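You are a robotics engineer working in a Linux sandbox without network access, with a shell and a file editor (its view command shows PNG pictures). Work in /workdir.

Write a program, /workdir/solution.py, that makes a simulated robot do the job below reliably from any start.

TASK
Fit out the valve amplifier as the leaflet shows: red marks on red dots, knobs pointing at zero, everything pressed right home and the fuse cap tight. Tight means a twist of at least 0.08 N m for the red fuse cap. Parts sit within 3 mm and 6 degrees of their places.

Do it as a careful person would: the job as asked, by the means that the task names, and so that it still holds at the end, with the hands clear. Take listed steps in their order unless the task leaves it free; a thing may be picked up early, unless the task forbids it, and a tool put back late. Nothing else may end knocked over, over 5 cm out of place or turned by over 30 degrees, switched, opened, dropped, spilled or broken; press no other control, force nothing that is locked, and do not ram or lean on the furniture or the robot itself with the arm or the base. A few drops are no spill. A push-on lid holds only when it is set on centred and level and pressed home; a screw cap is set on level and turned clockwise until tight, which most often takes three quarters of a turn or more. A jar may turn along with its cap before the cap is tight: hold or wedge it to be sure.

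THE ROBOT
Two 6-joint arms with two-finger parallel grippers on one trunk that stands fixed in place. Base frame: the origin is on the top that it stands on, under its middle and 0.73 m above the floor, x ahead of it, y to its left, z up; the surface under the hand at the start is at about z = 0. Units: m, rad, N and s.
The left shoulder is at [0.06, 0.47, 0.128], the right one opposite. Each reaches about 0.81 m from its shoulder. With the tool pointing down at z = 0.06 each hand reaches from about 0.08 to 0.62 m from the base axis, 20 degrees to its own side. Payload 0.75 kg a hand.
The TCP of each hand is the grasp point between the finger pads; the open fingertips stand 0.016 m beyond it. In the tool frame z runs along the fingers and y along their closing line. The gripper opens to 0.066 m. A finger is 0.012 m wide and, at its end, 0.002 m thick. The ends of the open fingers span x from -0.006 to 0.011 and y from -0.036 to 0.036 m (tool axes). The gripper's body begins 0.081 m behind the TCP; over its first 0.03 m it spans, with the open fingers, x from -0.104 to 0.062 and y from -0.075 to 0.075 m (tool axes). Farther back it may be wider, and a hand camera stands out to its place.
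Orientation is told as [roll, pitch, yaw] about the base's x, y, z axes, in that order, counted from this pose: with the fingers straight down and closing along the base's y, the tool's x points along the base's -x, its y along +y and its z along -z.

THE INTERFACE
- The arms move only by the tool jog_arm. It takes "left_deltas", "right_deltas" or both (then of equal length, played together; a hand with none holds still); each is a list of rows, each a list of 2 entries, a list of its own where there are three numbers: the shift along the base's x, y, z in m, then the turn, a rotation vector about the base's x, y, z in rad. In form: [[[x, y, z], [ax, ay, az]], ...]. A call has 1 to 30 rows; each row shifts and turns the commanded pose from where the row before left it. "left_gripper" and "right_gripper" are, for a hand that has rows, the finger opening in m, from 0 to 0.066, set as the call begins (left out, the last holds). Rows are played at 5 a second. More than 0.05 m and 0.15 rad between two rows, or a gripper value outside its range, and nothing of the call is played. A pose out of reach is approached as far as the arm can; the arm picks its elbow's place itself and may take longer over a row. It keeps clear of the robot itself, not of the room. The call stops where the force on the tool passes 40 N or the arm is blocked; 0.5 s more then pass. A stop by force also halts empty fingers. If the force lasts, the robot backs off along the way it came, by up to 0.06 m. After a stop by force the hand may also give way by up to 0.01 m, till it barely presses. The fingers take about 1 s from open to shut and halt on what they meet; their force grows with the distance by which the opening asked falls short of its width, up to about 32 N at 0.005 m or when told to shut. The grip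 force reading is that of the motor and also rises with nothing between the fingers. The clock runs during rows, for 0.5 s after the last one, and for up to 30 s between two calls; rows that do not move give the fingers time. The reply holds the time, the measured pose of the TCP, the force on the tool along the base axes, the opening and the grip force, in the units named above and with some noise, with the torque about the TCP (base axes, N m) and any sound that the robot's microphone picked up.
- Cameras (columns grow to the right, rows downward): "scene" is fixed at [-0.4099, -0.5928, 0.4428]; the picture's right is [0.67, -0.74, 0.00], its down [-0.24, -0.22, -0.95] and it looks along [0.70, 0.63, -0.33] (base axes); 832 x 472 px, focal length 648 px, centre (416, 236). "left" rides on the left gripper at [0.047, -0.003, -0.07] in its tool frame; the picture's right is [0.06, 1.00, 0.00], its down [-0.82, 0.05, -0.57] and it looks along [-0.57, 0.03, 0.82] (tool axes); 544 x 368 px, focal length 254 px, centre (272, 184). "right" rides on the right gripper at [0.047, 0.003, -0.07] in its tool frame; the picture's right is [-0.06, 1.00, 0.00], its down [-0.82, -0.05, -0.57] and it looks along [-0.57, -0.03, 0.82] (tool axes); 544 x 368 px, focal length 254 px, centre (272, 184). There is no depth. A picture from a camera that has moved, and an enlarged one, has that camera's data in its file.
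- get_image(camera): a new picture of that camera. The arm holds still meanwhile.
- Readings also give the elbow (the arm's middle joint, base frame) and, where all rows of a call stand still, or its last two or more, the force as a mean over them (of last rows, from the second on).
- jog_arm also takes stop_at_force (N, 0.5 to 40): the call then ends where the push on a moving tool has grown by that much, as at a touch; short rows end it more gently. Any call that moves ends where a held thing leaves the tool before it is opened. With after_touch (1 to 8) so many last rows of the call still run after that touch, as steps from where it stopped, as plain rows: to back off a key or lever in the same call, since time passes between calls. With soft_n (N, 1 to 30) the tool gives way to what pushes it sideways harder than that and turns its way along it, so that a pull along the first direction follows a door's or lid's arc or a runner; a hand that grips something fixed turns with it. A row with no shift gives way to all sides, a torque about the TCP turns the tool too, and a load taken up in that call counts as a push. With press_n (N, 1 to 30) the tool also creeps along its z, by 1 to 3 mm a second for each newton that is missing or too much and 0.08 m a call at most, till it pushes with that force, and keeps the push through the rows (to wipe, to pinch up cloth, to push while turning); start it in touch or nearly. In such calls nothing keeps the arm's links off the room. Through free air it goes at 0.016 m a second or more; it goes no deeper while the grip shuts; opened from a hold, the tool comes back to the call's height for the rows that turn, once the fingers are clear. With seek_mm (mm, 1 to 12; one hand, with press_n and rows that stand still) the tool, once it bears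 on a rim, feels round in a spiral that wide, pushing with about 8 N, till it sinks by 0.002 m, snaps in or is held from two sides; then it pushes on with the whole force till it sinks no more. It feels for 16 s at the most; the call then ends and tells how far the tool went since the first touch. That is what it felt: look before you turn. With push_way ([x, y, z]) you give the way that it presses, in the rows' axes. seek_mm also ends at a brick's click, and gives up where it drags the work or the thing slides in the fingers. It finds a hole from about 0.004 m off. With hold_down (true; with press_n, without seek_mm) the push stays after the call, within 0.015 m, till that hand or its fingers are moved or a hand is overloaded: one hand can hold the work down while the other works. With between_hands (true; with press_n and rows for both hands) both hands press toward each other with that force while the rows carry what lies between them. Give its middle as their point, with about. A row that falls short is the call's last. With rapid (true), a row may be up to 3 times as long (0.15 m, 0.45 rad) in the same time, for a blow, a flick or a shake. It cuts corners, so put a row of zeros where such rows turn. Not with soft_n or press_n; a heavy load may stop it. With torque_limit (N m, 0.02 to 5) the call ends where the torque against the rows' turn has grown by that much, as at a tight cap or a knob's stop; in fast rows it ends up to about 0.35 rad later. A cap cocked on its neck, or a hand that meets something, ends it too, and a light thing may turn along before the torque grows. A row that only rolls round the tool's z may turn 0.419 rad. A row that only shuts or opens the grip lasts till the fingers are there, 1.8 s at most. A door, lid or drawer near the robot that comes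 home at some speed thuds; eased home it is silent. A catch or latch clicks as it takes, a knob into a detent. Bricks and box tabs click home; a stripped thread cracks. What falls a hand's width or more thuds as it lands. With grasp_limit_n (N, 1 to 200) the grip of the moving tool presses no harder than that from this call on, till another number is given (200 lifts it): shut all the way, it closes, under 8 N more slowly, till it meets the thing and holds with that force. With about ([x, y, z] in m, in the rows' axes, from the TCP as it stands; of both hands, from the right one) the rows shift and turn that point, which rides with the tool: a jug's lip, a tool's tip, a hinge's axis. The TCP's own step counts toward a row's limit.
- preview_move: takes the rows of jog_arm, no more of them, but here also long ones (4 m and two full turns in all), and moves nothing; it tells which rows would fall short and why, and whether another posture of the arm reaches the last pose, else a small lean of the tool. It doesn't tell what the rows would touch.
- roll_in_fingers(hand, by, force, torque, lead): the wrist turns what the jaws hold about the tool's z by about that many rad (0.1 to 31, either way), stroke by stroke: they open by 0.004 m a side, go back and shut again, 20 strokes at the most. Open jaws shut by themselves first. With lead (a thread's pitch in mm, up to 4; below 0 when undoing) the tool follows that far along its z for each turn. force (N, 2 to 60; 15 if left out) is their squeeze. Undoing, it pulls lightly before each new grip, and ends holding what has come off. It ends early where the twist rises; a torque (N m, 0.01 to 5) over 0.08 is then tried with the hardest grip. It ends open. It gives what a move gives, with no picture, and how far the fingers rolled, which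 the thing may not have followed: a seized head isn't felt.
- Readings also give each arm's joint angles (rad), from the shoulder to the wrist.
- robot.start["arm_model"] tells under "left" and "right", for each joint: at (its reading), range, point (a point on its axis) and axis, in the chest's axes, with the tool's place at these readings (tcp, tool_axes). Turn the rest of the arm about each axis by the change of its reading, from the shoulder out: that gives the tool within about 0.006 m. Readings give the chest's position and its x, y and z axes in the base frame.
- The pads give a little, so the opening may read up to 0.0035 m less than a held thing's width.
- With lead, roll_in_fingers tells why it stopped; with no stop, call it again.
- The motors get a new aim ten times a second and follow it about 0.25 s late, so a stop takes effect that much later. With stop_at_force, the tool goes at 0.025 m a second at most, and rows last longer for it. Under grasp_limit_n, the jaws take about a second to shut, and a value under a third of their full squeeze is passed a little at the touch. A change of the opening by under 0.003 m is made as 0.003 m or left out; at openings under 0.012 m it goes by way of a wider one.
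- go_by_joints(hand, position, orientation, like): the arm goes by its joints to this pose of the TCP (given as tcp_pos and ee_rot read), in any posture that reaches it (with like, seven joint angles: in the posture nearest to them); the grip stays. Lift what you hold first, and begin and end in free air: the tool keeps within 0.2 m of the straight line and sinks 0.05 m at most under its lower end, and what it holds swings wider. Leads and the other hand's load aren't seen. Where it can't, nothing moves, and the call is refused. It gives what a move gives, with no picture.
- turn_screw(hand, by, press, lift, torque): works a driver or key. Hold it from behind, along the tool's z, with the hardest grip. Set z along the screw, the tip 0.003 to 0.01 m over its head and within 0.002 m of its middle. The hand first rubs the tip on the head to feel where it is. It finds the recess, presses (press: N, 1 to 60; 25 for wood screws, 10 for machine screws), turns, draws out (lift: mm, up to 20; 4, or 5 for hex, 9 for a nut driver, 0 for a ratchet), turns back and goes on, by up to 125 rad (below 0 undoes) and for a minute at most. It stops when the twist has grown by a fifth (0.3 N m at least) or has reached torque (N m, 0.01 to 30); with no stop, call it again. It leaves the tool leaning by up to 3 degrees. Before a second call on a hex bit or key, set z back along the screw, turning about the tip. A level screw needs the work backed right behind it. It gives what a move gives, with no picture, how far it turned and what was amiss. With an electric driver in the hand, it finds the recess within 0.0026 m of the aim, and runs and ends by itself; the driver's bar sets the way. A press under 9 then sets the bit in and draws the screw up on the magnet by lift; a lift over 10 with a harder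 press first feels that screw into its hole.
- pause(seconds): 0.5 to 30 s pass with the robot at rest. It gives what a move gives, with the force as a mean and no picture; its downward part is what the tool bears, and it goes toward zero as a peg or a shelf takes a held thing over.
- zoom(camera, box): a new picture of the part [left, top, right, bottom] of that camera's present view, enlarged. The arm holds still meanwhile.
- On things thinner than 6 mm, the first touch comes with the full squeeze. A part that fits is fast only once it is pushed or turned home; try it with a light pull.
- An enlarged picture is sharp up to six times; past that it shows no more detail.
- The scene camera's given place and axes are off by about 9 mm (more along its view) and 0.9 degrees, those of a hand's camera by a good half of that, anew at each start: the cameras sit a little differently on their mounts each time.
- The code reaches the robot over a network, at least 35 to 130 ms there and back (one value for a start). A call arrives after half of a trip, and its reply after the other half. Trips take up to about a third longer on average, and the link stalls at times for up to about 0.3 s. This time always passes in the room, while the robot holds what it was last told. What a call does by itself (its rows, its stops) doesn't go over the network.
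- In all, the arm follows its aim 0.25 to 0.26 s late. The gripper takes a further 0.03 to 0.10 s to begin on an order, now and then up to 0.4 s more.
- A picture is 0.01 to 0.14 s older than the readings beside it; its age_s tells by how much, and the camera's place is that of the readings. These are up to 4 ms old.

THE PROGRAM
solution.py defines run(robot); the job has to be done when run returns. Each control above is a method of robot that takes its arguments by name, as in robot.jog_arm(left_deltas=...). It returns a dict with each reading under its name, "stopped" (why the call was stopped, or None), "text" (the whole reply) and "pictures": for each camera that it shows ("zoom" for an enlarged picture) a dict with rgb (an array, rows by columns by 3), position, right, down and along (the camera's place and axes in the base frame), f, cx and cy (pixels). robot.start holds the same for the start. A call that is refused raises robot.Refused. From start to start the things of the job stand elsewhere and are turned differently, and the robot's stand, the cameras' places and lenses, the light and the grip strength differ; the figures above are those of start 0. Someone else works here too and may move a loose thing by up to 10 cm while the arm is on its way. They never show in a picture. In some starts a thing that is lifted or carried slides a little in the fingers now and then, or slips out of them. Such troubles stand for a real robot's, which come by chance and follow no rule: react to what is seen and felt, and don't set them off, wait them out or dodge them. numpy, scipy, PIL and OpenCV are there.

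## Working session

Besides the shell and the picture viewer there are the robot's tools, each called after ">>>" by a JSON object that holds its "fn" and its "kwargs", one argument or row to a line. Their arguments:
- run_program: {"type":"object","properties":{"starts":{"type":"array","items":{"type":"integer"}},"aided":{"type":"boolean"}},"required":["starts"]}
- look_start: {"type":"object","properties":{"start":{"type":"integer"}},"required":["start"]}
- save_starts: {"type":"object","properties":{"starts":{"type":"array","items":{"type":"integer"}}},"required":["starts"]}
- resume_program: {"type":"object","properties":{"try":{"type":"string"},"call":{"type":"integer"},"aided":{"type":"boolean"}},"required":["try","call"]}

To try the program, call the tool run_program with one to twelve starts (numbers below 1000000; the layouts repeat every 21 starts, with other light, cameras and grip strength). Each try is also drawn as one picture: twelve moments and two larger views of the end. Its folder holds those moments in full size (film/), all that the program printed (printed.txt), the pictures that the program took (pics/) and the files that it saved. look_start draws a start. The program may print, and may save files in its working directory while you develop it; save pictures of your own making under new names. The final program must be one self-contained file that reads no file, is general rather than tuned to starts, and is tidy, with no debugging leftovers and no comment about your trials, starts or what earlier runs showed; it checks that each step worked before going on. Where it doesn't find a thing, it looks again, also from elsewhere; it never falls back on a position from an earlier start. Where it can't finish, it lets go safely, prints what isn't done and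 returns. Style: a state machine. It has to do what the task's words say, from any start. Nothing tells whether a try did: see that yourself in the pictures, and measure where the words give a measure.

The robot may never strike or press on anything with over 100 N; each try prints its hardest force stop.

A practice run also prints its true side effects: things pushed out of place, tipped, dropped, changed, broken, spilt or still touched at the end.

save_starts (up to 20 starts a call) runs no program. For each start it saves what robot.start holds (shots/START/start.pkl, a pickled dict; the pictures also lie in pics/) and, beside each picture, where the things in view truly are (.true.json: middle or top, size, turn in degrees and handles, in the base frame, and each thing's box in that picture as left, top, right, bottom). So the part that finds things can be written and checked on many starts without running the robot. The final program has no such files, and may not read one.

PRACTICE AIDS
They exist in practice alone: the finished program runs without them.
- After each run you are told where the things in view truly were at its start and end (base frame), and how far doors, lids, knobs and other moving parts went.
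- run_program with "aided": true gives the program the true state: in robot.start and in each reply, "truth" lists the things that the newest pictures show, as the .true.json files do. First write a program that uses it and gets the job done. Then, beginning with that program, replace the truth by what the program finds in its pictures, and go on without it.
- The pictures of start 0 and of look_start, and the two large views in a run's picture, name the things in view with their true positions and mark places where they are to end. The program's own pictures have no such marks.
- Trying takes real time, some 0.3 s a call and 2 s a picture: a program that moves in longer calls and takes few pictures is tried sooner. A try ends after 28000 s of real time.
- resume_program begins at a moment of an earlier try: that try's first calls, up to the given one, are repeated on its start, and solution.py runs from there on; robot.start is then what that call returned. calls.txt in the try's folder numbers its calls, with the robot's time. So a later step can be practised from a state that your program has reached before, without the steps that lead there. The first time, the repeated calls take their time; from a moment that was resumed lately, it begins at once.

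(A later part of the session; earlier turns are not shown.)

```bash
cd /workdir && wc -l src/*.py core.py solution.py
```

```text
    39 src/00_head.py
     2 src/01_trace.py
   122 src/10_geometry.py
    59 src/20_kinematics.py
   304 src/30_arm.py
   170 src/40_space.py
    98 src/50_view.py
   170 src/52_chassis.py
   106 src/54_shapes.py
   150 src/56_fitting.py
   218 src/58_things.py
    60 src/60_looking.py
   104 src/62_examining.py
   132 src/64_finding.py
   197 src/70_cell.py
   166 src/74_planning.py
   195 src/80_handling.py
   255 src/84_inserting.py
    99 src/86_screwing.py
   248 src/90_job.py
  2932 core.py
  2875 solution.py
  8701 total
```

```bash
cd /workdir && cat src/74_planning.py src/90_job.py
```

```text
# ------------------------------------------------------------------------------------------------
# Planning a part's way home. Where no one grip suits both ends, the part is set down on the way
# and taken again, by either hand: upright if that will do (a valve in the block, anything else on
# the table), or else lying in the open.
# ------------------------------------------------------------------------------------------------

LEG_COST, LAST_RESORT = 1.5, 30.0
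# The costs that are good enough without any rest on the way, and with upright rests alone.
GOOD_ENOUGH = 2.5, 7.5


def tool_costs(cell, arm, thing, tools, gap, rise):
    """How awkward the tool poses are, infinite where they can't be had.

    The hand has to be able to come and go along its fingers, and to lift the thing by the rise.
    """
    costs = np.full(len(tools), np.inf)
    joints = arm.solve(np.array([tools, shift(UP * rise) @ tools, tools @ shift(-UP * STAND_OFF)]), 0.03)
    fine = np.flatnonzero(np.ptp(joints, axis=0).max(-1) < 0.9)
    for some in np.array_split(fine, len(fine) // 300 + 1):
        room = arm_clearance(arm, joints[:, some], cell.furniture(thing), gap).min(0)
        over_table = arm_clearance(arm, joints[0, some], [TABLE], gap)
        leeway = arm.leeway(joints[:, some]).min(0)
        awkward = np.maximum(1 - leeway / 0.25, 0) ** 2 + np.maximum(1 - room / 0.012, 0) * 1.5
        costs[some] = np.where((room > 1.5 * MM) & (over_table > 0.5 * MM), awkward, np.inf)
    return costs


def hold_costs(cell, arm, thing, places, grips, rise=STAND_OFF, most_slant=10 * DEG):
    """How ill each grip suits the thing at each place: places by grips. The fingers should close level."""
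    poses, gaps = np.array([grip.pose for grip in grips]), np.array([grip.gap for grip in grips])
    slants = np.arcsin(np.abs(places[:, 2, :3] @ poses[:, :3, 1].T).clip(max=1))
    from_above = places[:, 2, :3] @ poses[:, :3, 2].T < 0.05
    costs = np.full(slants.shape, np.inf)
    for gap in np.unique(gaps):
        rows, columns = np.nonzero((slants < most_slant) & from_above & (gaps == gap))
        costs[rows, columns] = tool_costs(cell, arm, thing, places[rows] @ poses[columns], gap, rise)
    return costs + slants / (15 * DEG) + [grip.cost for grip in grips]


def fitting_costs(cell, arm, thing, step, grips):
    """As hold_costs, at the step's homes. It helps if the hand's own camera sees the red mark."""
    poses = np.array([grip.pose for grip in grips])
    costs = 0.5 * np.array([grip.cost for grip in grips])
    if thing.kind in PLUG_INS:
        costs += 0.25 * (1 + unit(place(poses, CAMERA_ON_TOOL)[:, :2])[:, 1])
    rise = thing.kind.depth + thing.kind.headroom
    return costs + hold_costs(cell, arm, thing, cell.chassis @ step.homes, grips, rise)


def open_places(cell, thing, pose, yaws, count):
    """The pose, taken to some of the places on the table that are well clear of all else."""
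    poses = on_table(*grid(np.arange(0.11, 0.52, 0.03), np.arange(-0.33, 0.34, 0.03), yaws)) @ pose
    free = clearance(*placed_balls(poses, thing.kind.balls), cell.furniture(thing)) > 0.022
    return poses[cell.random.permutation(np.flatnonzero(free))[:count]]


def standing_places(cell, thing):
    """Poses in which the thing can be stood upright, but for its turn."""
    if thing.kind in PLUG_INS:
        others = [other.middle for other in cell.things if other is not thing and other.kind in PLUG_INS]
        return shift(np.reshape([hole for hole in holes_for(thing.kind, cell.things)
                                 if all(length((hole - middle)[:2]) > 0.03 for middle in others)], (-1, 3)))
    yaws, count = (circle(12)[:6], 400) if thing.kind is GUARD else ([0.0], 40 * (thing.kind is not FUSE))
    return open_places(cell, thing, thing.kind.stances[0].pose, yaws, count)


def lying_places(cell, thing):
    """Poses in which the thing can be laid down, but for its turn."""
    can_lie = thing.kind in (*PLUG_INS, GUARD)
    return open_places(cell, thing, thing.kind.stances[can_lie].pose, circle(12), 300 * can_lie)


class Plan:
    """What it costs to get a part home with each grip, and from each rest.

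    places: where it could be set down; a rest is such a place and a turn about the part's own axis
    tables: hold_costs at the places; arms by places by sides by grips from one side
    direct, endings: the costs of getting home at once, and in the best way; arms by sides by grips
    remaining: the costs from the rests on; places by turns
    """

    def __init__(self, cell, thing, step):
        self.cell, self.thing, self.step = cell, thing, step
        self.grips, self.sides = grips_for(thing.kind), thing.kind.sides
        self.places, self.remaining = np.empty((0, 4, 4)), np.empty((0, self.sides))
        self.finders = [standing_places, lying_places]
        direct = self.by_sides(lambda arm: fitting_costs(cell, arm, thing, replace(step, turns=np.zeros(1)), self.grips))
        self.direct = np.min([np.roll(direct[:, 0], side, 1)
                              for side in range(0, self.sides, self.sides // len(step.turns))], 0)
        self.tables = direct[:, :0]
        self.endings = self.direct + (0 if thing.turn_known else np.inf)

    def by_sides(self, costs_for):
        costs = np.array([costs_for(arm) for arm in self.cell.arms], np.float32)
        return costs.reshape(*costs.shape[:2], self.sides, len(self.grips) // self.sides)

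    def spread(self, endings, remaining):
        """Lowers the endings and the remaining costs by what each makes of the other."""
        endings, remaining = endings.copy(), remaining.copy()
        for _ in range(3):
            for side in range(self.sides):
                onward = (self.tables + np.roll(endings, side, 1)[:, None]).min((0, 2, 3))
                remaining[:, side] = np.minimum(remaining[:, side], LEG_COST + onward)
            for side in range(self.sides):
                onward = (self.tables + remaining[:, side, None, None]).min(1, initial=np.inf)
                endings = np.minimum(endings, np.roll(onward, -side, 1))
        return endings, remaining

    def widen(self):
        """Takes the next kind of rests into the plan. The mark of a part is sure to show only when it stands."""
        places = self.finders.pop(0)(self.cell, self.thing)
        table = self.by_sides(lambda arm: hold_costs(self.cell, arm, self.thing, places, self.grips))
        self.places, self.tables = np.vstack([self.places, places]), np.hstack([self.tables, table])
        unknown = np.full((len(self.places), self.sides), LAST_RESORT, np.float32)
        self.endings, self.remaining = self.spread(self.direct, unknown)
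        if not self.thing.turn_known:
            standing = np.where(upright(self.places)[:, None], self.remaining, unknown)
            self.endings, self.remaining = self.spread(self.direct + np.inf, standing)

    def choose_grip(self):
        """The arm and the grip with which to take the part from where it rests."""
        cell, thing = self.cell, self.thing
        first = cell.varied(self.by_sides(
            lambda arm: hold_costs(cell, arm, thing, thing.pose[None], self.grips, most_slant=35 * DEG))[:, 0])
        for enough in GOOD_ENOUGH:
            if np.isfinite(first).any() and (first + self.endings).min() > enough:
                self.widen()
        costs = (first + self.endings).reshape(len(cell.arms), -1)
        if not np.isfinite(costs).any():
            raise Setback(f"no hand can take the {thing.kind.name} from where it is")
        which, index = np.unravel_index(costs.argmin(), costs.shape)
        trace("grip", cost=costs.min(), arm=cell.arms[which], grip=self.grips[index])
        return cell.arms[which], self.grips[index]

    def rest_costs(self, arm):
        """All rests, and what it costs to get the held part home by way of each."""
        rests = (self.places[:, None] @ turn("z", circle(self.sides))).reshape(-1, 4, 4)
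        return rests, hold_costs(self.cell, arm, self.thing, rests, [arm.grip])[:, 0] + self.remaining.ravel()

    def choose_home(self, arm):
        """The held part's home in the chassis frame, or None if it has to be set down first."""
        costs = fitting_costs(self.cell, arm, self.thing, self.step, [arm.grip])[:, 0]
        by_way_of_rests = self.rest_costs(arm)[1].min(initial=np.inf)
        trace("place", cost=costs.min(), index=by_way_of_rests)
        direct = self.thing.turn_known and costs.min() < by_way_of_rests + 0.5
        return self.step.homes[self.cell.varied(costs).argmin()] if direct else None

    def choose_rest(self, arm, in_the_open):
        """Where to set the held part down; as it hangs now if it has no better rest."""
        while True:
            rests, costs = self.rest_costs(arm)
            costs[upright(rests) & (in_the_open and self.thing.kind in PLUG_INS)] = np.inf
            costs += 2 * length(place(rests) - place(arm.carried().pose))
            if costs.min(initial=np.inf) < LAST_RESORT or not self.finders:
                return rests[self.cell.varied(costs).argmin()] if np.isfinite(costs).any() else self.last_rest(arm)
            self.widen()

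    def last_rest(self, arm):
        pose = shift(-arm.carried().middle) @ arm.held.pose
        pose[2, 3] -= moved(pose, self.thing.kind.shape.corners)[:, 2].min()
        places = open_places(self.cell, self.thing, pose, circle(12), 300)
        costs = tool_costs(self.cell, arm, self.thing, places @ arm.grip.pose, arm.grip.gap, STAND_OFF)
        if not np.isfinite(costs).any():
            raise Setback(f"there is no place for the {self.thing.kind.name} as it is held")
        return places[self.cell.varied(costs + length(place(places)[:, :2] - [0.3, 0])).argmin()]
# ------------------------------------------------------------------------------------------------
# The job as a state machine. Each state does one thing, checks it, and names the next state.
# ------------------------------------------------------------------------------------------------

SETBACKS_PER_STEP = 14
SEATED = 1.5 * MM
# A picture that makes no sense can also fail in the arithmetic.
FAULTS = Setback, ValueError, IndexError, TypeError, ArithmeticError, cv2.error


class State(Enum):
    CALIBRATE = auto()
    FIND_CHASSIS = auto()
    SURVEY = auto()
    CHOOSE = auto()
    LOCATE = auto()
    TAKE = auto()
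    CARRY = auto()
    SET_DOWN = auto()
    ALIGN = auto()
    PRESS = auto()
    RELEASE = auto()
    SEAT = auto()
    SCREW = auto()
    CHECK = auto()
    PRESS_HOME = auto()
    RECOVER = auto()
    FINISH = auto()
    END = auto()


class Job:
    """Setbacks and set-downs are counted for each step, fumbles and lowerings since a part was last taken."""

    def __init__(self, robot):
        self.cell = Cell(robot)
        self.steps = list(STEPS)
        self.state = State.CALIBRATE
        self.calibrated = self.surveyed = False
        self.setbacks = self.set_downs = self.fumbles = self.lowerings = 0
        self.thing = self.plan = self.insertion = self.error = None

    def run(self):
        while self.state is not State.END:
            trace("state", job=self)
            try:
                self.state = getattr(self, self.state.name.lower())()
            except FAULTS as setback:
                self.note(setback)
                self.state = State.CHOOSE if isinstance(setback, Slid) else State.RECOVER
                if self.setbacks > SETBACKS_PER_STEP:
                    self.state = State.FINISH

    def note(self, setback):
        print(f"{self.state.name}: {setback}")
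        trace("setback", setback=setback, job=self)
        self.setbacks += 1
        self.fumbles += not isinstance(setback, Slid)
        self.cell.unrest = min(0.4 * self.setbacks, 1.6)
        self.surveyed &= not isinstance(setback, Missing)

    # Getting to know the cell

    def calibrate(self):
        self.cell.calibrate()
        self.calibrated = True
        return State.SURVEY

    def find_chassis(self):
        cell = self.cell
        arm = cell.other(cell.holder) if cell.holder else cell.nearest(place(cell.chassis))
        cell.park(cell.other(arm))
        cell.find_chassis(arm, CALIBRATED)
        return State.CHOOSE

    def survey(self):
        self.cell.survey()
        kinds = [thing.kind for thing in self.cell.things]
        wanted = [step.kind for step in STEPS] + [VALVE_BLOCK, FUSE_BLOCK, LEAFLET]
        lacking = [kind for kind in wanted if kinds.count(kind) < wanted.count(kind)]
        if lacking and self.setbacks < 2:
            raise Missing(lacking[0])
        self.surveyed, self.fumbles = True, 0
        return State.CHOOSE

    # Getting a part to its place

    def choose(self):
        cell = self.cell
        if not self.steps:
            return State.FINISH
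        if self.insertion and self.thing.home is not None:
            self.insertion.chassis = self.insertion.watched = cell.chassis
            self.insertion.watch()
            return State.CHECK
        if self.fumbles >= 3 and not cell.holder and self.thing in cell.loose(self.steps[0].kind):
            raise cell.refute(self.thing)
        if not self.surveyed:
            return State.SURVEY
        if cell.holder:
            self.plan = Plan(cell, self.thing, self.steps[0])
            return State.CARRY if self.fumbles < 3 else State.SET_DOWN
        things = cell.loose(self.steps[0].kind)
        if not things:
            raise Missing(self.steps[0].kind)
        self.thing = things[cell.varied(np.array([0.2 * lean(thing.pose) for thing in things])).argmin()]
        return State.LOCATE

    def locate(self):
        cell, thing = self.cell, self.thing
        blocks = cell.loose(VALVE_BLOCK) if thing.kind in PLUG_INS and not upright(thing.pose) else []
        for target in [*blocks, thing]:
            view = locate(cell, target)
        if thing.kind is not self.steps[0].kind:
            return State.CHOOSE
        if thing.kind.shape.marks:
            find_mark(cell, thing, view)
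        if upright(thing.pose) and not thing.turn_known:
            raise Setback(f"the mark of the {thing.kind.name} does not show")
        return State.TAKE

    def take(self):
        self.plan = Plan(self.cell, self.thing, self.steps[0])
        arm, grip = self.plan.choose_grip()
        take(self.cell, arm, self.thing, grip)
        self.fumbles = self.lowerings = 0
        return State.CARRY

    def carry(self):
        home = self.plan.choose_home(self.cell.holder)
        if home is None:
            return State.SET_DOWN
        self.insertion = Insertion(self.cell, self.cell.holder, home)
        self.insertion.arrive()
        return State.ALIGN

    def set_down(self):
        arm = self.cell.holder
        self.lowerings += 1
        set_down(self.cell, arm, self.plan.choose_rest(arm, in_the_open=self.lowerings > 3))
        self.fumbles = 0
        self.set_downs += 1
        if self.set_downs > 4:
            raise Setback(f"the {self.thing.kind.name} has been set down again and again")
        return State.CHOOSE

    # Fitting it

    def align(self):
        self.insertion.align()
        return State.PRESS

    def press(self):
        if self.insertion.press() or not self.insertion.draw_out():
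            return State.RELEASE
        self.insertion.try_anew()
        return State.ALIGN

    def release(self):
        self.thing.home = self.insertion.home
        let_go(self.cell, self.insertion.arm)
        self.cell.set_chassis(self.cell.chassis)
        return State.CHECK

    def seat(self):
        self.insertion.seatings += 1
        seat_cap(self.cell, self.thing, self.error[2, 3])
        self.insertion.watch()
        return State.CHECK

    def screw(self):
        screw_tight(self.cell, self.thing, max(self.error[2, 3], 0), self.insertion.easy_twists)
        self.insertion.presses += 1
        self.insertion.watch()
        return State.CHECK

    def check(self):
        insertion, kind = self.insertion, self.thing.kind
        self.error = error = insertion.inspect()
        insertion.looks += 1
        if error is None and not insertion.snapped:
            if insertion.looks >= 3:
                self.insertion = None
                raise self.cell.refute(self.thing)
            raise Setback(f"the {kind.name} does not show in its place")
        if kind is CAP and error[2, 3] > CAP_ON_RIM and insertion.seatings <= self.setbacks:
            return State.SEAT
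        if kind is CAP and not insertion.presses:
            return State.SCREW
        seated = error is None or error[2, 3] < SEATED
        if insertion.presses < 2 and not (seated and (insertion.snapped or insertion.presses or kind is FUSE)):
            return State.SCREW if kind is CAP else State.PRESS_HOME
        if not seated and error[2, 3] > 2 * SEATED:
            print(f"Not done: the {kind.name} stands {error[2, 3] / MM:.0f} mm proud.")
        trace("done", job=self)
        self.steps.pop(0)
        self.thing = self.insertion = None
        self.setbacks = self.set_downs = self.fumbles = self.cell.unrest = 0
        return State.CHOOSE

    def press_home(self):
        self.insertion.press_home(max(self.error[2, 3], 0))
        self.insertion.watch()
        return State.CHECK

    # Setbacks, and the end

    def recover(self):
        """Frees both hands from what they touch, and forgets a part that has slipped out."""
        cell = self.cell
        for arm in cell.arms:
            if arm.has_lost_hold():
                cell.things.remove(arm.held)
                arm.held, self.surveyed = None, False
        if self.insertion and self.insertion.at_its_place and not self.insertion.draw_out():
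            return State.RELEASE
        for arm in cell.arms:
            if cell.room(arm) < 0.015:
                if not arm.held and arm.gap < MM:
                    arm.set_gap(arm.opening + 0.012)
                arm.back_off(UP if arm.held else -arm.tool[:3, 2])
        return State.FIND_CHASSIS if self.calibrated else State.CALIBRATE

    def finish(self):
        cell = self.cell
        for action in [self.free_hands, self.put_away, *(partial(cell.park, arm) for arm in cell.arms)]:
            for _ in range(3):
                try:
                    action()
                    break
                except FAULTS as setback:
                    self.note(setback)
        print("Not done: " + ", ".join(step.kind.name for step in self.steps) if self.steps else "All parts are fitted.")
        return State.END

    def free_hands(self):
        if self.recover() is State.RELEASE:
            self.release()

    def put_away(self):
        """Sets a part that is still held down wherever it can rest."""
        arm = self.cell.holder
        if arm:
            set_down(self.cell, arm, self.plan.choose_rest(arm, in_the_open=True))


def run(robot):
    Job(robot).run()
```

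```bash
cd /workdir && cat src/58_things.py src/70_cell.py
```

```text
# ------------------------------------------------------------------------------------------------
# The kinds of things, how they rest and how they are held
# ------------------------------------------------------------------------------------------------

@dataclass
class Stance:
    """A way to rest: the pose over the point of the table under the middle, and the turns that look unlike.

    Below the floor the thing is hidden in a block. The odds are less than one for a rare stance.
    """
    pose: np.ndarray
    turns: np.ndarray
    floor: float
    odds: float


def stance(shape, leaning=0.0, turns=(0.0,), lowest=0.0, floor=-1.0, odds=1.0):
    pose = turn("x", leaning * DEG) @ shift(-shape.middle * UP)
    return Stance(shift(UP * (lowest - moved(pose, shape.corners)[:, 2].min())) @ pose, np.array(turns), floor, odds)


@dataclass
class Hold:
    """A grip across the z axis, in mm: its height, how far the TCP stands back, the thing's width.

    The fingertips stay above the lowest height.
    """
    height: float
    back: float
    width: float
    azimuth: float = 0.0
    cost: float = 0.0
    lowest: float = -99.0


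@dataclass(eq=False)
class Kind:
    """A kind of thing.

    spot: the look and the radius of the patch by which it is noticed from afar
    depth: the way from its first touch at its place till it is home
    stop: the height over home at which the hand's push ends; below zero for a part that snaps in
    push: the most force that it gets on that way
    headroom: how far over its place it is brought first
    side_view: how far from its axis the holding hand's camera has to be to see it well
    swing: how far it may swing between the pads from one look to the next
    sides: from how many sides round its z axis it can be gripped in the same way
    """
    name: str
    shape: Shape
    solids: list
    stances: list
    spot: tuple
    holds: list = field(default_factory=list)
    depth: float = 0.0
    stop: float = -3 * MM
    push: float = 0.0
    headroom: float = 0.03
    side_view: float = 1e-6
    swing: float = 0.1
    sides: int = 24

    @cached_property
    def balls(self):
        return np.vstack([solid.balls() for solid in self.solids])

    @cached_property
    def tips(self):
        """The lowest points of a part, which meet its place first."""
        corners = self.shape.corners
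        return corners[corners[:, 2] < corners[:, 2].min() + 0.1 * MM]

    @cached_property
    def size(self):
        return length(np.ptp(self.shape.corners, axis=0))


def plug_in(name, shape, radius, top, leaning, look, holds):
    stances = [stance(shape, lowest=BLOCK_TOP - 16 * MM, floor=BLOCK_TOP - 0.5 * MM), stance(shape, leaning, circle(36))]
    holds = [Hold(height, back, width, cost=cost + (back / 13) ** 2 / 2, lowest=lowest)
             for height, width, cost, lowest in holds for back in (0, 6, 10)]
    return Kind(name, shape, [cylinder(radius, 0, top), cylinder(0.011, -0.016, 0)], stances, (look, 0.02), holds,
                depth=16 * MM, push=29.0, side_view=0.06)


def knob(name, shape, radius):
    holds = [Hold(height, back, 2 * radius, cost=cost, lowest=3)
             for height, back, cost in ((12, 8, 0.0), (13, 10, 0.2), (15, 11, 0.5))]
    return Kind(name, shape, [cylinder(radius * MM, 0, 0.019)], [stance(shape)], ("bright", radius * MM), holds,
                depth=10 * MM, push=29.0, swing=0.05)


SMALL_VALVE = plug_in("small valve", SMALL_VALVE_SHAPE, 0.015, 0.073, 91, "dark",
                      [(40, 28, 0, 22), (53, 28, 0.2, 22), (61, 28, 1.5, 22)])
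LARGE_VALVE = plug_in("large valve", LARGE_VALVE_SHAPE, 0.0194, 0.091, 86, "dark", [(54, 38.8, 0, 22), (10, 30.6, 2, -99)])
CAPACITOR = plug_in("capacitor", CAPACITOR_SHAPE, 0.0168, 0.062, 90, "blue", [(33, 33.6, 0, 12), (46, 33.6, 0.2, 12)])
FUSE = Kind("fuse", FUSE_SHAPE, [cylinder(3.2 * MM, 0, 0.032)],
            [stance(FUSE_SHAPE, lowest=5 * MM, floor=FUSE_BLOCK_TOP), stance(FUSE_SHAPE, 90, circle(36)[:18], odds=0.5),
             stance(FUSE_SHAPE, odds=0.4)],
            ("bright", 0.005), [Hold(27, 11, 6.3)], depth=22 * MM, stop=9 * MM, push=5.0, side_view=0.08, swing=0.03)
CAP = Kind("fuse cap", CAP_SHAPE, [cylinder(0.011, 0, 0.022)], [stance(CAP_SHAPE)], ("red", 0.011),
           [Hold(14, 6, 21.6)], depth=6 * MM, stop=MM, push=5.0, swing=0.02)
LARGE_KNOB, SMALL_KNOB = knob("large knob", LARGE_KNOB_SHAPE, 15.8), knob("small knob", SMALL_KNOB_SHAPE, 10.8)
GUARD = Kind("guard", GUARD_SHAPE, [box([-0.081, -0.032, -0.011], [0.081, 0.032, 0.1065]),
                                    box([-0.024, -0.006, 0.1065], [0.024, 0.006, 0.132])],
             [stance(GUARD_SHAPE, 0, circle(48)[:24]), stance(GUARD_SHAPE, 90, circle(48))], ("dark", 0.05),
             [Hold(125, 4, 12), Hold(125, 5, 48, 90 * DEG, cost=0.5)], depth=11 * MM, push=31.0, headroom=0.1, sides=2)
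VALVE_BLOCK = Kind("valve block", VALVE_BLOCK_SHAPE, [box([-0.062, -0.062, 0], [0.062, 0.062, BLOCK_TOP])],
                   [stance(VALVE_BLOCK_SHAPE, 0, circle(48)[:12])], ("wood", 0.06))
FUSE_BLOCK = Kind("fuse block", FUSE_BLOCK_SHAPE, [box([-0.02, -0.02, 0], [0.02, 0.02, FUSE_BLOCK_TOP])],
                  [stance(FUSE_BLOCK_SHAPE, 0, circle(32)[:8])], ("wood", 0.02))
LEAFLET = Kind("leaflet", LEAFLET_SHAPE,
               [box([-0.215, -0.1, -0.01], [0.215, 0.1, 0.012]),
                box([-0.215, 0, -0.2], [0.215, 0.332, 0.005]).at(shift([0, -0.096, 0]) @ turn("x", 54 * DEG))],
               [stance(LEAFLET_SHAPE, 0, DEG * np.arange(-110, -69, 2.0), 2 * MM)], ("bright", 0.1))
CAMERA_ON_TOOL = np.array([0.047, 0.0, -0.07])
FINGERTIP = MM * np.array([[-4, 0, 16], [9, 0, 16]])
PLUG_INS = SMALL_VALVE, LARGE_VALVE, CAPACITOR
LOOK_ALIKES = {SMALL_VALVE: LARGE_VALVE, LARGE_VALVE: SMALL_VALVE, SMALL_KNOB: LARGE_KNOB, LARGE_KNOB: SMALL_KNOB}


def holes_for(kind, things):
    """The mouths of the blocks' holes in which a kind of part can stand."""
    block, holes = (FUSE_BLOCK, [UP * FUSE_BLOCK_TOP]) if kind is FUSE else (VALVE_BLOCK, BLOCK_HOLES)
    return [hole for thing in things if thing.kind is block for hole in moved(flattened(thing.pose), holes)]


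@dataclass(eq=False)
class Thing:
    """A thing in the room. It has a home, in the chassis frame, once it is fitted."""
    kind: Kind
    pose: np.ndarray
    home: np.ndarray = None
    turn_known: bool = True

    @property
    def middle(self):
        return place(self.pose, self.kind.shape.middle)

    @property
    def solids(self):
        return [solid.at(self.pose) for solid in self.kind.solids]

    @property
    def bodies(self):
        """The corners of each piece that can hide something."""
        return [moved(self.pose, piece.corners) for piece in self.kind.shape.body]


@dataclass
class Step:
    """A part and its place in the chassis frame; the turns are those that will do there."""
    kind: Kind
    home: np.ndarray
    turns: np.ndarray = field(default_factory=lambda: np.zeros(1))

    @property
    def homes(self):
        return self.home @ turn("z", self.turns)


STEPS = [Step(SMALL_VALVE, shift([*VALVE_SOCKETS[0], SOCKET_TOP])),
         Step(SMALL_VALVE, shift([*VALVE_SOCKETS[1], SOCKET_TOP])),
         Step(LARGE_VALVE, shift([*VALVE_SOCKETS[2], SOCKET_TOP])),
         Step(CAPACITOR, shift([*CAPACITOR_SOCKET, SOCKET_TOP])),
         Step(FUSE, shift([*FUSE_HOLDER, PLATE - 11 * MM]), circle(24)),
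         Step(CAP, shift([*FUSE_HOLDER, PLATE + 5 * MM]), circle(24)),
         Step(LARGE_KNOB, shift([*SHAFTS[0], PLATE + 2 * MM])),
         Step(SMALL_KNOB, shift([*SHAFTS[1], PLATE + 2 * MM])),
         Step(GUARD, shift([*JACKS.mean(0), PLATE + MM]), circle(2))]


@dataclass
class Grip:
    """The tool's pose in a thing's frame, the open fingers' least gap, the thing's width, and its place along the pads."""
    pose: np.ndarray
    gap: float
    cost: float
    width: float = 0.0
    back: float = 0.0
    lost: bool = False


def grips_at(kind, hold):
    """The grips of a hold that keep the hand clear of the part.

    A grip costs more if it leans, or if the hand's camera would see the part only from its end.
    """
    tilt, gap = DEG * np.arange(-135, 136, 7.5), hold.width * MM + 0.009
    poses = shift(UP * hold.height * MM) @ pointing(hold.azimuth, tilt, 0) @ shift(-UP * hold.back * MM)
    costs = hold.cost + 0.6 * (tilt / (45 * DEG)) ** 2
    costs += 4 * np.maximum(1 - length(place(poses, CAMERA_ON_TOOL)[:, :2]) / kind.side_view, 0).clip(max=0.5)
    room = clearance(*placed_balls(poses, gripper_balls(gap + 0.008)), kind.solids)
    good = (room > 2 * MM) & (moved(poses, FINGERTIP)[..., 2].min(1) > hold.lowest * MM)
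    return [Grip(pose, gap, cost, hold.width * MM, hold.back * MM) for pose, cost in zip(poses[good], costs[good])]


def rim_grips():
    """Grips on the edge of the guard's roof, by which it can be turned round while it lies on its side."""
    along, tilt, roll = grid([-0.03, 0, 0.03], DEG * np.arange(-45, 46, 15), circle(2))
    edges = shift(np.outer(along, [1, 0, 0]) + MM * np.array([0, 28, 105.5])) @ turn("x", -90 * DEG)
    costs = 2 + 30 * np.abs(along) + 0.6 * (tilt / (45 * DEG)) ** 2
    return [Grip(pose, 0.013, cost, 2 * MM, 8 * MM)
            for pose, cost in zip(edges @ pointing(0, tilt, roll) @ shift(-UP * 8 * MM), costs)]


@cache
def grips_for(kind):
    """All grips on a kind of part: those from one side, then the same from each other side."""
    grips = [grip for hold in kind.holds for grip in grips_at(kind, hold)] + (rim_grips() if kind is GUARD else [])
    return [replace(grip, pose=side @ grip.pose) for side in turn("z", circle(kind.sides)) for grip in grips]


def presses_for(kind):
    """The poses in which the fingertips, nearly shut, bear on the top of a part."""
    azimuth, tilt, roll = grid(circle(8), DEG * np.array([0, 10, 20, 30]), circle(12))
    poses = shift(UP * kind.shape.corners[:, 2].max()) @ pointing(azimuth, tilt, roll) @ shift(-FINGERTIP.mean(0))
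    return [Grip(pose, 4 * MM, (angle / (15 * DEG)) ** 2) for pose, angle in zip(poses, tilt)]
# ------------------------------------------------------------------------------------------------
# The work cell: both arms and what is known about the things round them
# ------------------------------------------------------------------------------------------------

UNSURVEYED = [box([-0.1, -0.7, 0], [0.8, 0.7, 0.15]), box([0.52, -0.25, 0], [0.8, 0.36, 0.27])]


class Cell:
    """With unrest above zero, choices stray from the cheapest, so that a new try differs from the last."""

    def __init__(self, robot):
        self.link = Link(robot)
        self.arms = [Arm(self.link, name) for name in SIDES]
        self.chassis = None
        self.things, self.refuted = [], []
        self.clutter = UNSURVEYED
        self.random = np.random.default_rng(0)
        self.unrest = 0.0

    def varied(self, costs):
        return costs + self.unrest * self.random.random(np.shape(costs))

    def other(self, arm):
        return self.arms[1 - self.arms.index(arm)]

    def nearest(self, point):
        return min(self.arms, key=lambda arm: length(point - shoulder_of(arm.side)))

    @property
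    def holder(self):
        return next((arm for arm in self.arms if arm.held), None)

    @property
    def fitted(self):
        return [thing for thing in self.things if thing.home is not None]

    @property
    def in_hand(self):
        return [arm.carried() for arm in self.arms if arm.held]

    def loose(self, kind):
        return [thing for thing in self.things if thing.kind is kind and thing.home is None]

    def refute(self, thing):
        """Forgets a thing that is not where it was; returns the setback that this is."""
        self.things.remove(thing)
        self.refuted.append(thing)
        return Missing(thing.kind)

    def set_chassis(self, pose):
        self.chassis = flattened(pose)
        for thing in self.fitted:
            thing.pose = self.chassis @ thing.home

    # Free space

    def furniture(self, but=None):
        """The solids that stand on the table."""
        held = [arm.held for arm in self.arms]
        solids = [solid for thing in self.things if thing is not but and thing not in held for solid in thing.solids]
        if self.chassis is not None:
            solids += [solid.at(self.chassis) for solid in CHASSIS_SOLIDS]
        return [*solids, *ROBOT_BODY, *WORK_LIMITS, *self.clutter]

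    def solids(self, arm):
        other = self.other(arm)
        carried = other.carried().solids if other.held else []
        return [TABLE, *self.furniture(), *arm_solids(other, other.joints), *carried]

    def room(self, arm):
        """How far the arm and its load are from everything else."""
        return arm_clearance(arm, arm.joints[None], self.solids(arm), arm.gap, arm.load)[0]

    def free_gap(self, arm, thing, tools, least, most):
        """The widest gap of the fingers that keeps them clear of all but the thing at the tool poses."""
        room = partial(arm_clearance, arm, arm.reach(tools), self.furniture(thing))
        needed = np.minimum(room(least) - 0.5 * MM, 4 * MM)
        return next((gap for gap in np.arange(min(most, WIDE_OPEN), least, -3.5 * MM) if all(room(gap) > needed)), least)

    def go(self, arm, goal, gap=None, more=()):
        """Takes the arm through free space to the goal joints."""
        width = arm.gap if gap is None else max(gap, arm.gap)
        for path, pace in routes(arm, goal, [*self.solids(arm), *more], width, arm.load, self.random):
            if arm.can_follow(path):
                return arm.follow(path, min(pace, 0.7 if arm.held else 1.0), gap)
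        arm.refused.append(goal)
        raise NoWay(f"no free way for the {arm.name} arm")

    def go_to_best(self, arm, postures, costs, more=(), margin=0.025):
        """Goes to the cheapest free posture that there is a way to; returns its index."""
        order = np.argsort(self.varied(costs))
        gap = None if arm.held else WIDE_OPEN
        solids = [*self.solids(arm), *more]
        free = (index for batch in np.array_split(order, len(order) // 60 + 1)
                for index in batch[arm_clearance(arm, postures[batch], solids, gap or arm.gap, arm.load) > margin])
        for index in itertools.islice((index for index in free if arm.leeway(postures[index]) > 0), 5):
            try:
                self.go(arm, postures[index], gap)
                return index
            except NoWay:
                continue
        raise NoWay(f"no free posture for the {arm.name} arm")

    def park(self, arm):
        rest = np.array([0.15 * -arm.side, -0.6, 1.85, 0, 1.7, 0]) + arm.offsets
        if np.abs(arm.joints - rest)[:3].max() > 0.1:
            self.go(arm, rest)

    # Looking round

    def sees(self, arm, joints, points, but=None, more=()):
        """For each posture, which of the points show in the picture with nothing in front of them."""
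        eyes, which = np.unique(place(tool_pose(arm.side, joints) @ arm.mount).round(3), axis=0, return_inverse=True)
        steps = np.geomspace(0.008, 0.2, 18)[:, None]
        rays = points[:, None] + unit(eyes[:, None] - points)[:, :, None] * steps
        clear = clearance(rays, np.zeros(len(steps)), [*self.furniture(but), *more]) > 0
        return clear[which.ravel()] & in_sight(arm, joints, points)

    def find_chassis(self, arm, doubt):
        """Looks where the chassis was, then over the middle of the table, till it shows."""
        places = [(0.34, 0.0), (0.42, 0.05), (0.25, 0.0), (0.34, 0.15), (0.34, -0.15)]
        for x, y in places if self.chassis is None else [self.chassis[:2, 3], *places]:
            joints, _, tilt, _ = vantages(arm, [x, y, PLATE], [0.36], DEG * np.array([10, 20, 30]))
            area = plane(x + np.linspace(-0.15, 0.15, 5), y + np.linspace(-0.2, 0.2, 5), PLATE).reshape(-1, 3)
            costs = 0.1 * travel(arm.joints, joints) + tilt - 3 * in_sight(arm, joints, area).mean(1)
            self.go_to_best(arm, joints, costs, UNSURVEYED)
            chassis, seen = search_chassis(arm.look(), doubt, self.chassis)
            if len(seen) >= 6:
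                chassis, seen = search_chassis(arm.look(moved(chassis, SPOT_PLACES), 0.02), doubt, chassis)
            trace("chassis", count=len(seen), chassis=chassis, arm=arm)
            if len(seen) >= 14:
                return self.set_chassis(chassis)
        raise Setback("the chassis is nowhere to be seen")

    def sight_chassis(self, arm, wanted=9):
        """Sightings of the chassis from postures as unlike each other as can be."""
        joints, *_ = vantages(arm, place(self.chassis, [-0.035, 0, PLATE]), [0.25, 0.31, 0.38],
                              DEG * np.array([8, 20, 32, 42]), circle(16), circle(16))
        shown = in_sight(arm, joints, moved(self.chassis, SPOT_PLACES)).mean(1)
        sightings, visited = [], [arm.joints]
        for _ in range(2 * wanted):
            novelty = np.min([length((joints - other) * [3, 2, 2, 2, 2, 0.5]) for other in visited], 0)
            costs = 0.15 * travel(arm.joints, joints) - novelty + 6 * np.maximum(0.85 - shown, 0)
            visited.append(joints[self.go_to_best(arm, joints, costs)])
            view = arm.look(moved(self.chassis, SPOT_PLACES), 0.045)
            found, seen = search_chassis(view, UNCALIBRATED)
            if len(seen) >= 20:
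                sightings.append((view, inverse(found) @ view.pose))
                self.set_chassis(found)
            if len(sightings) == wanted:
                return sightings
        raise Setback(f"the {arm.name} camera saw the chassis too seldom")

    def calibrate(self):
        sightings = []
        for arm in self.arms:
            self.park(self.other(arm))
            self.find_chassis(arm, UNCALIBRATED)
            sightings += self.sight_chassis(arm)
        errors = calibrate(self.arms, sightings, self.chassis)
        trace("calibrated", errors=errors.round(1))
        if np.percentile(errors, 75) > 2.0:
            raise Setback("the sightings of the chassis disagree")
        view, camera = sightings[-1]
        arm = view.arm
        self.set_chassis(tool_pose(arm.side, view.motors + arm.offsets) @ arm.mount @ inverse(camera))

    def overviews(self, arm):
        """Views that together cover the arm's half of the table, with all that is known left out."""
        cells = plane(np.arange(0.0, 0.58, 0.03), arm.side * np.arange(-0.06, 0.5, 0.03), 0.02).reshape(-1, 3)
        cells = cells[np.min([solid.distance(cells) for solid in ROBOT_BODY], 0) > 0]
        targets = plane([0.08, 0.2, 0.32, 0.44, 0.52], arm.side * np.array([0.05, 0.2, 0.35]), 0.0).reshape(-1, 3)
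        targets[:, :2] += min(self.unrest, 0.04) * self.random.normal(size=(len(targets), 2))
        joints = np.vstack([vantages(arm, target, [0.36], DEG * np.array([5, 18, 30]), circle(6))[0] for target in targets])
        sight = place(tool_pose(arm.side, joints) @ arm.mount)[:, None] - cells
        covers = in_sight(arm, joints, cells) & (unit(sight)[..., 2] > np.cos(42 * DEG))
        other = self.other(arm)
        known = [*ROBOT_BODY, *(solid.at(self.chassis) for solid in CHASSIS_SOLIDS), *arm_solids(other, other.joints),
                 *(solid for thing in self.fitted for solid in thing.solids)]
        need, views = np.ones(len(cells)), []
        while (need == 1).mean() > 0.02 and len(views) < 8:
            index = self.go_to_best(arm, joints, 3 * travel(arm.joints, joints) - covers @ need)
            loads = [solid for thing in self.in_hand for solid in thing.solids]
            views.append(arm.look().without([solid.corners for solid in known + loads]))
            need[covers[index]] *= 0.15
        return views

    def survey(self):
        """Finds anew all that is loose on the table."""
        self.clutter, views = UNSURVEYED, []
        for arm in self.arms:
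            self.park(self.other(arm))
            views += self.overviews(arm)
        known = self.fitted + self.in_hand
        earlier = [thing for thing in self.things if thing not in known]
        self.things, self.clutter = take_stock(views, known, earlier, self.refuted)
        trace("survey", views=views, cell=self)
```

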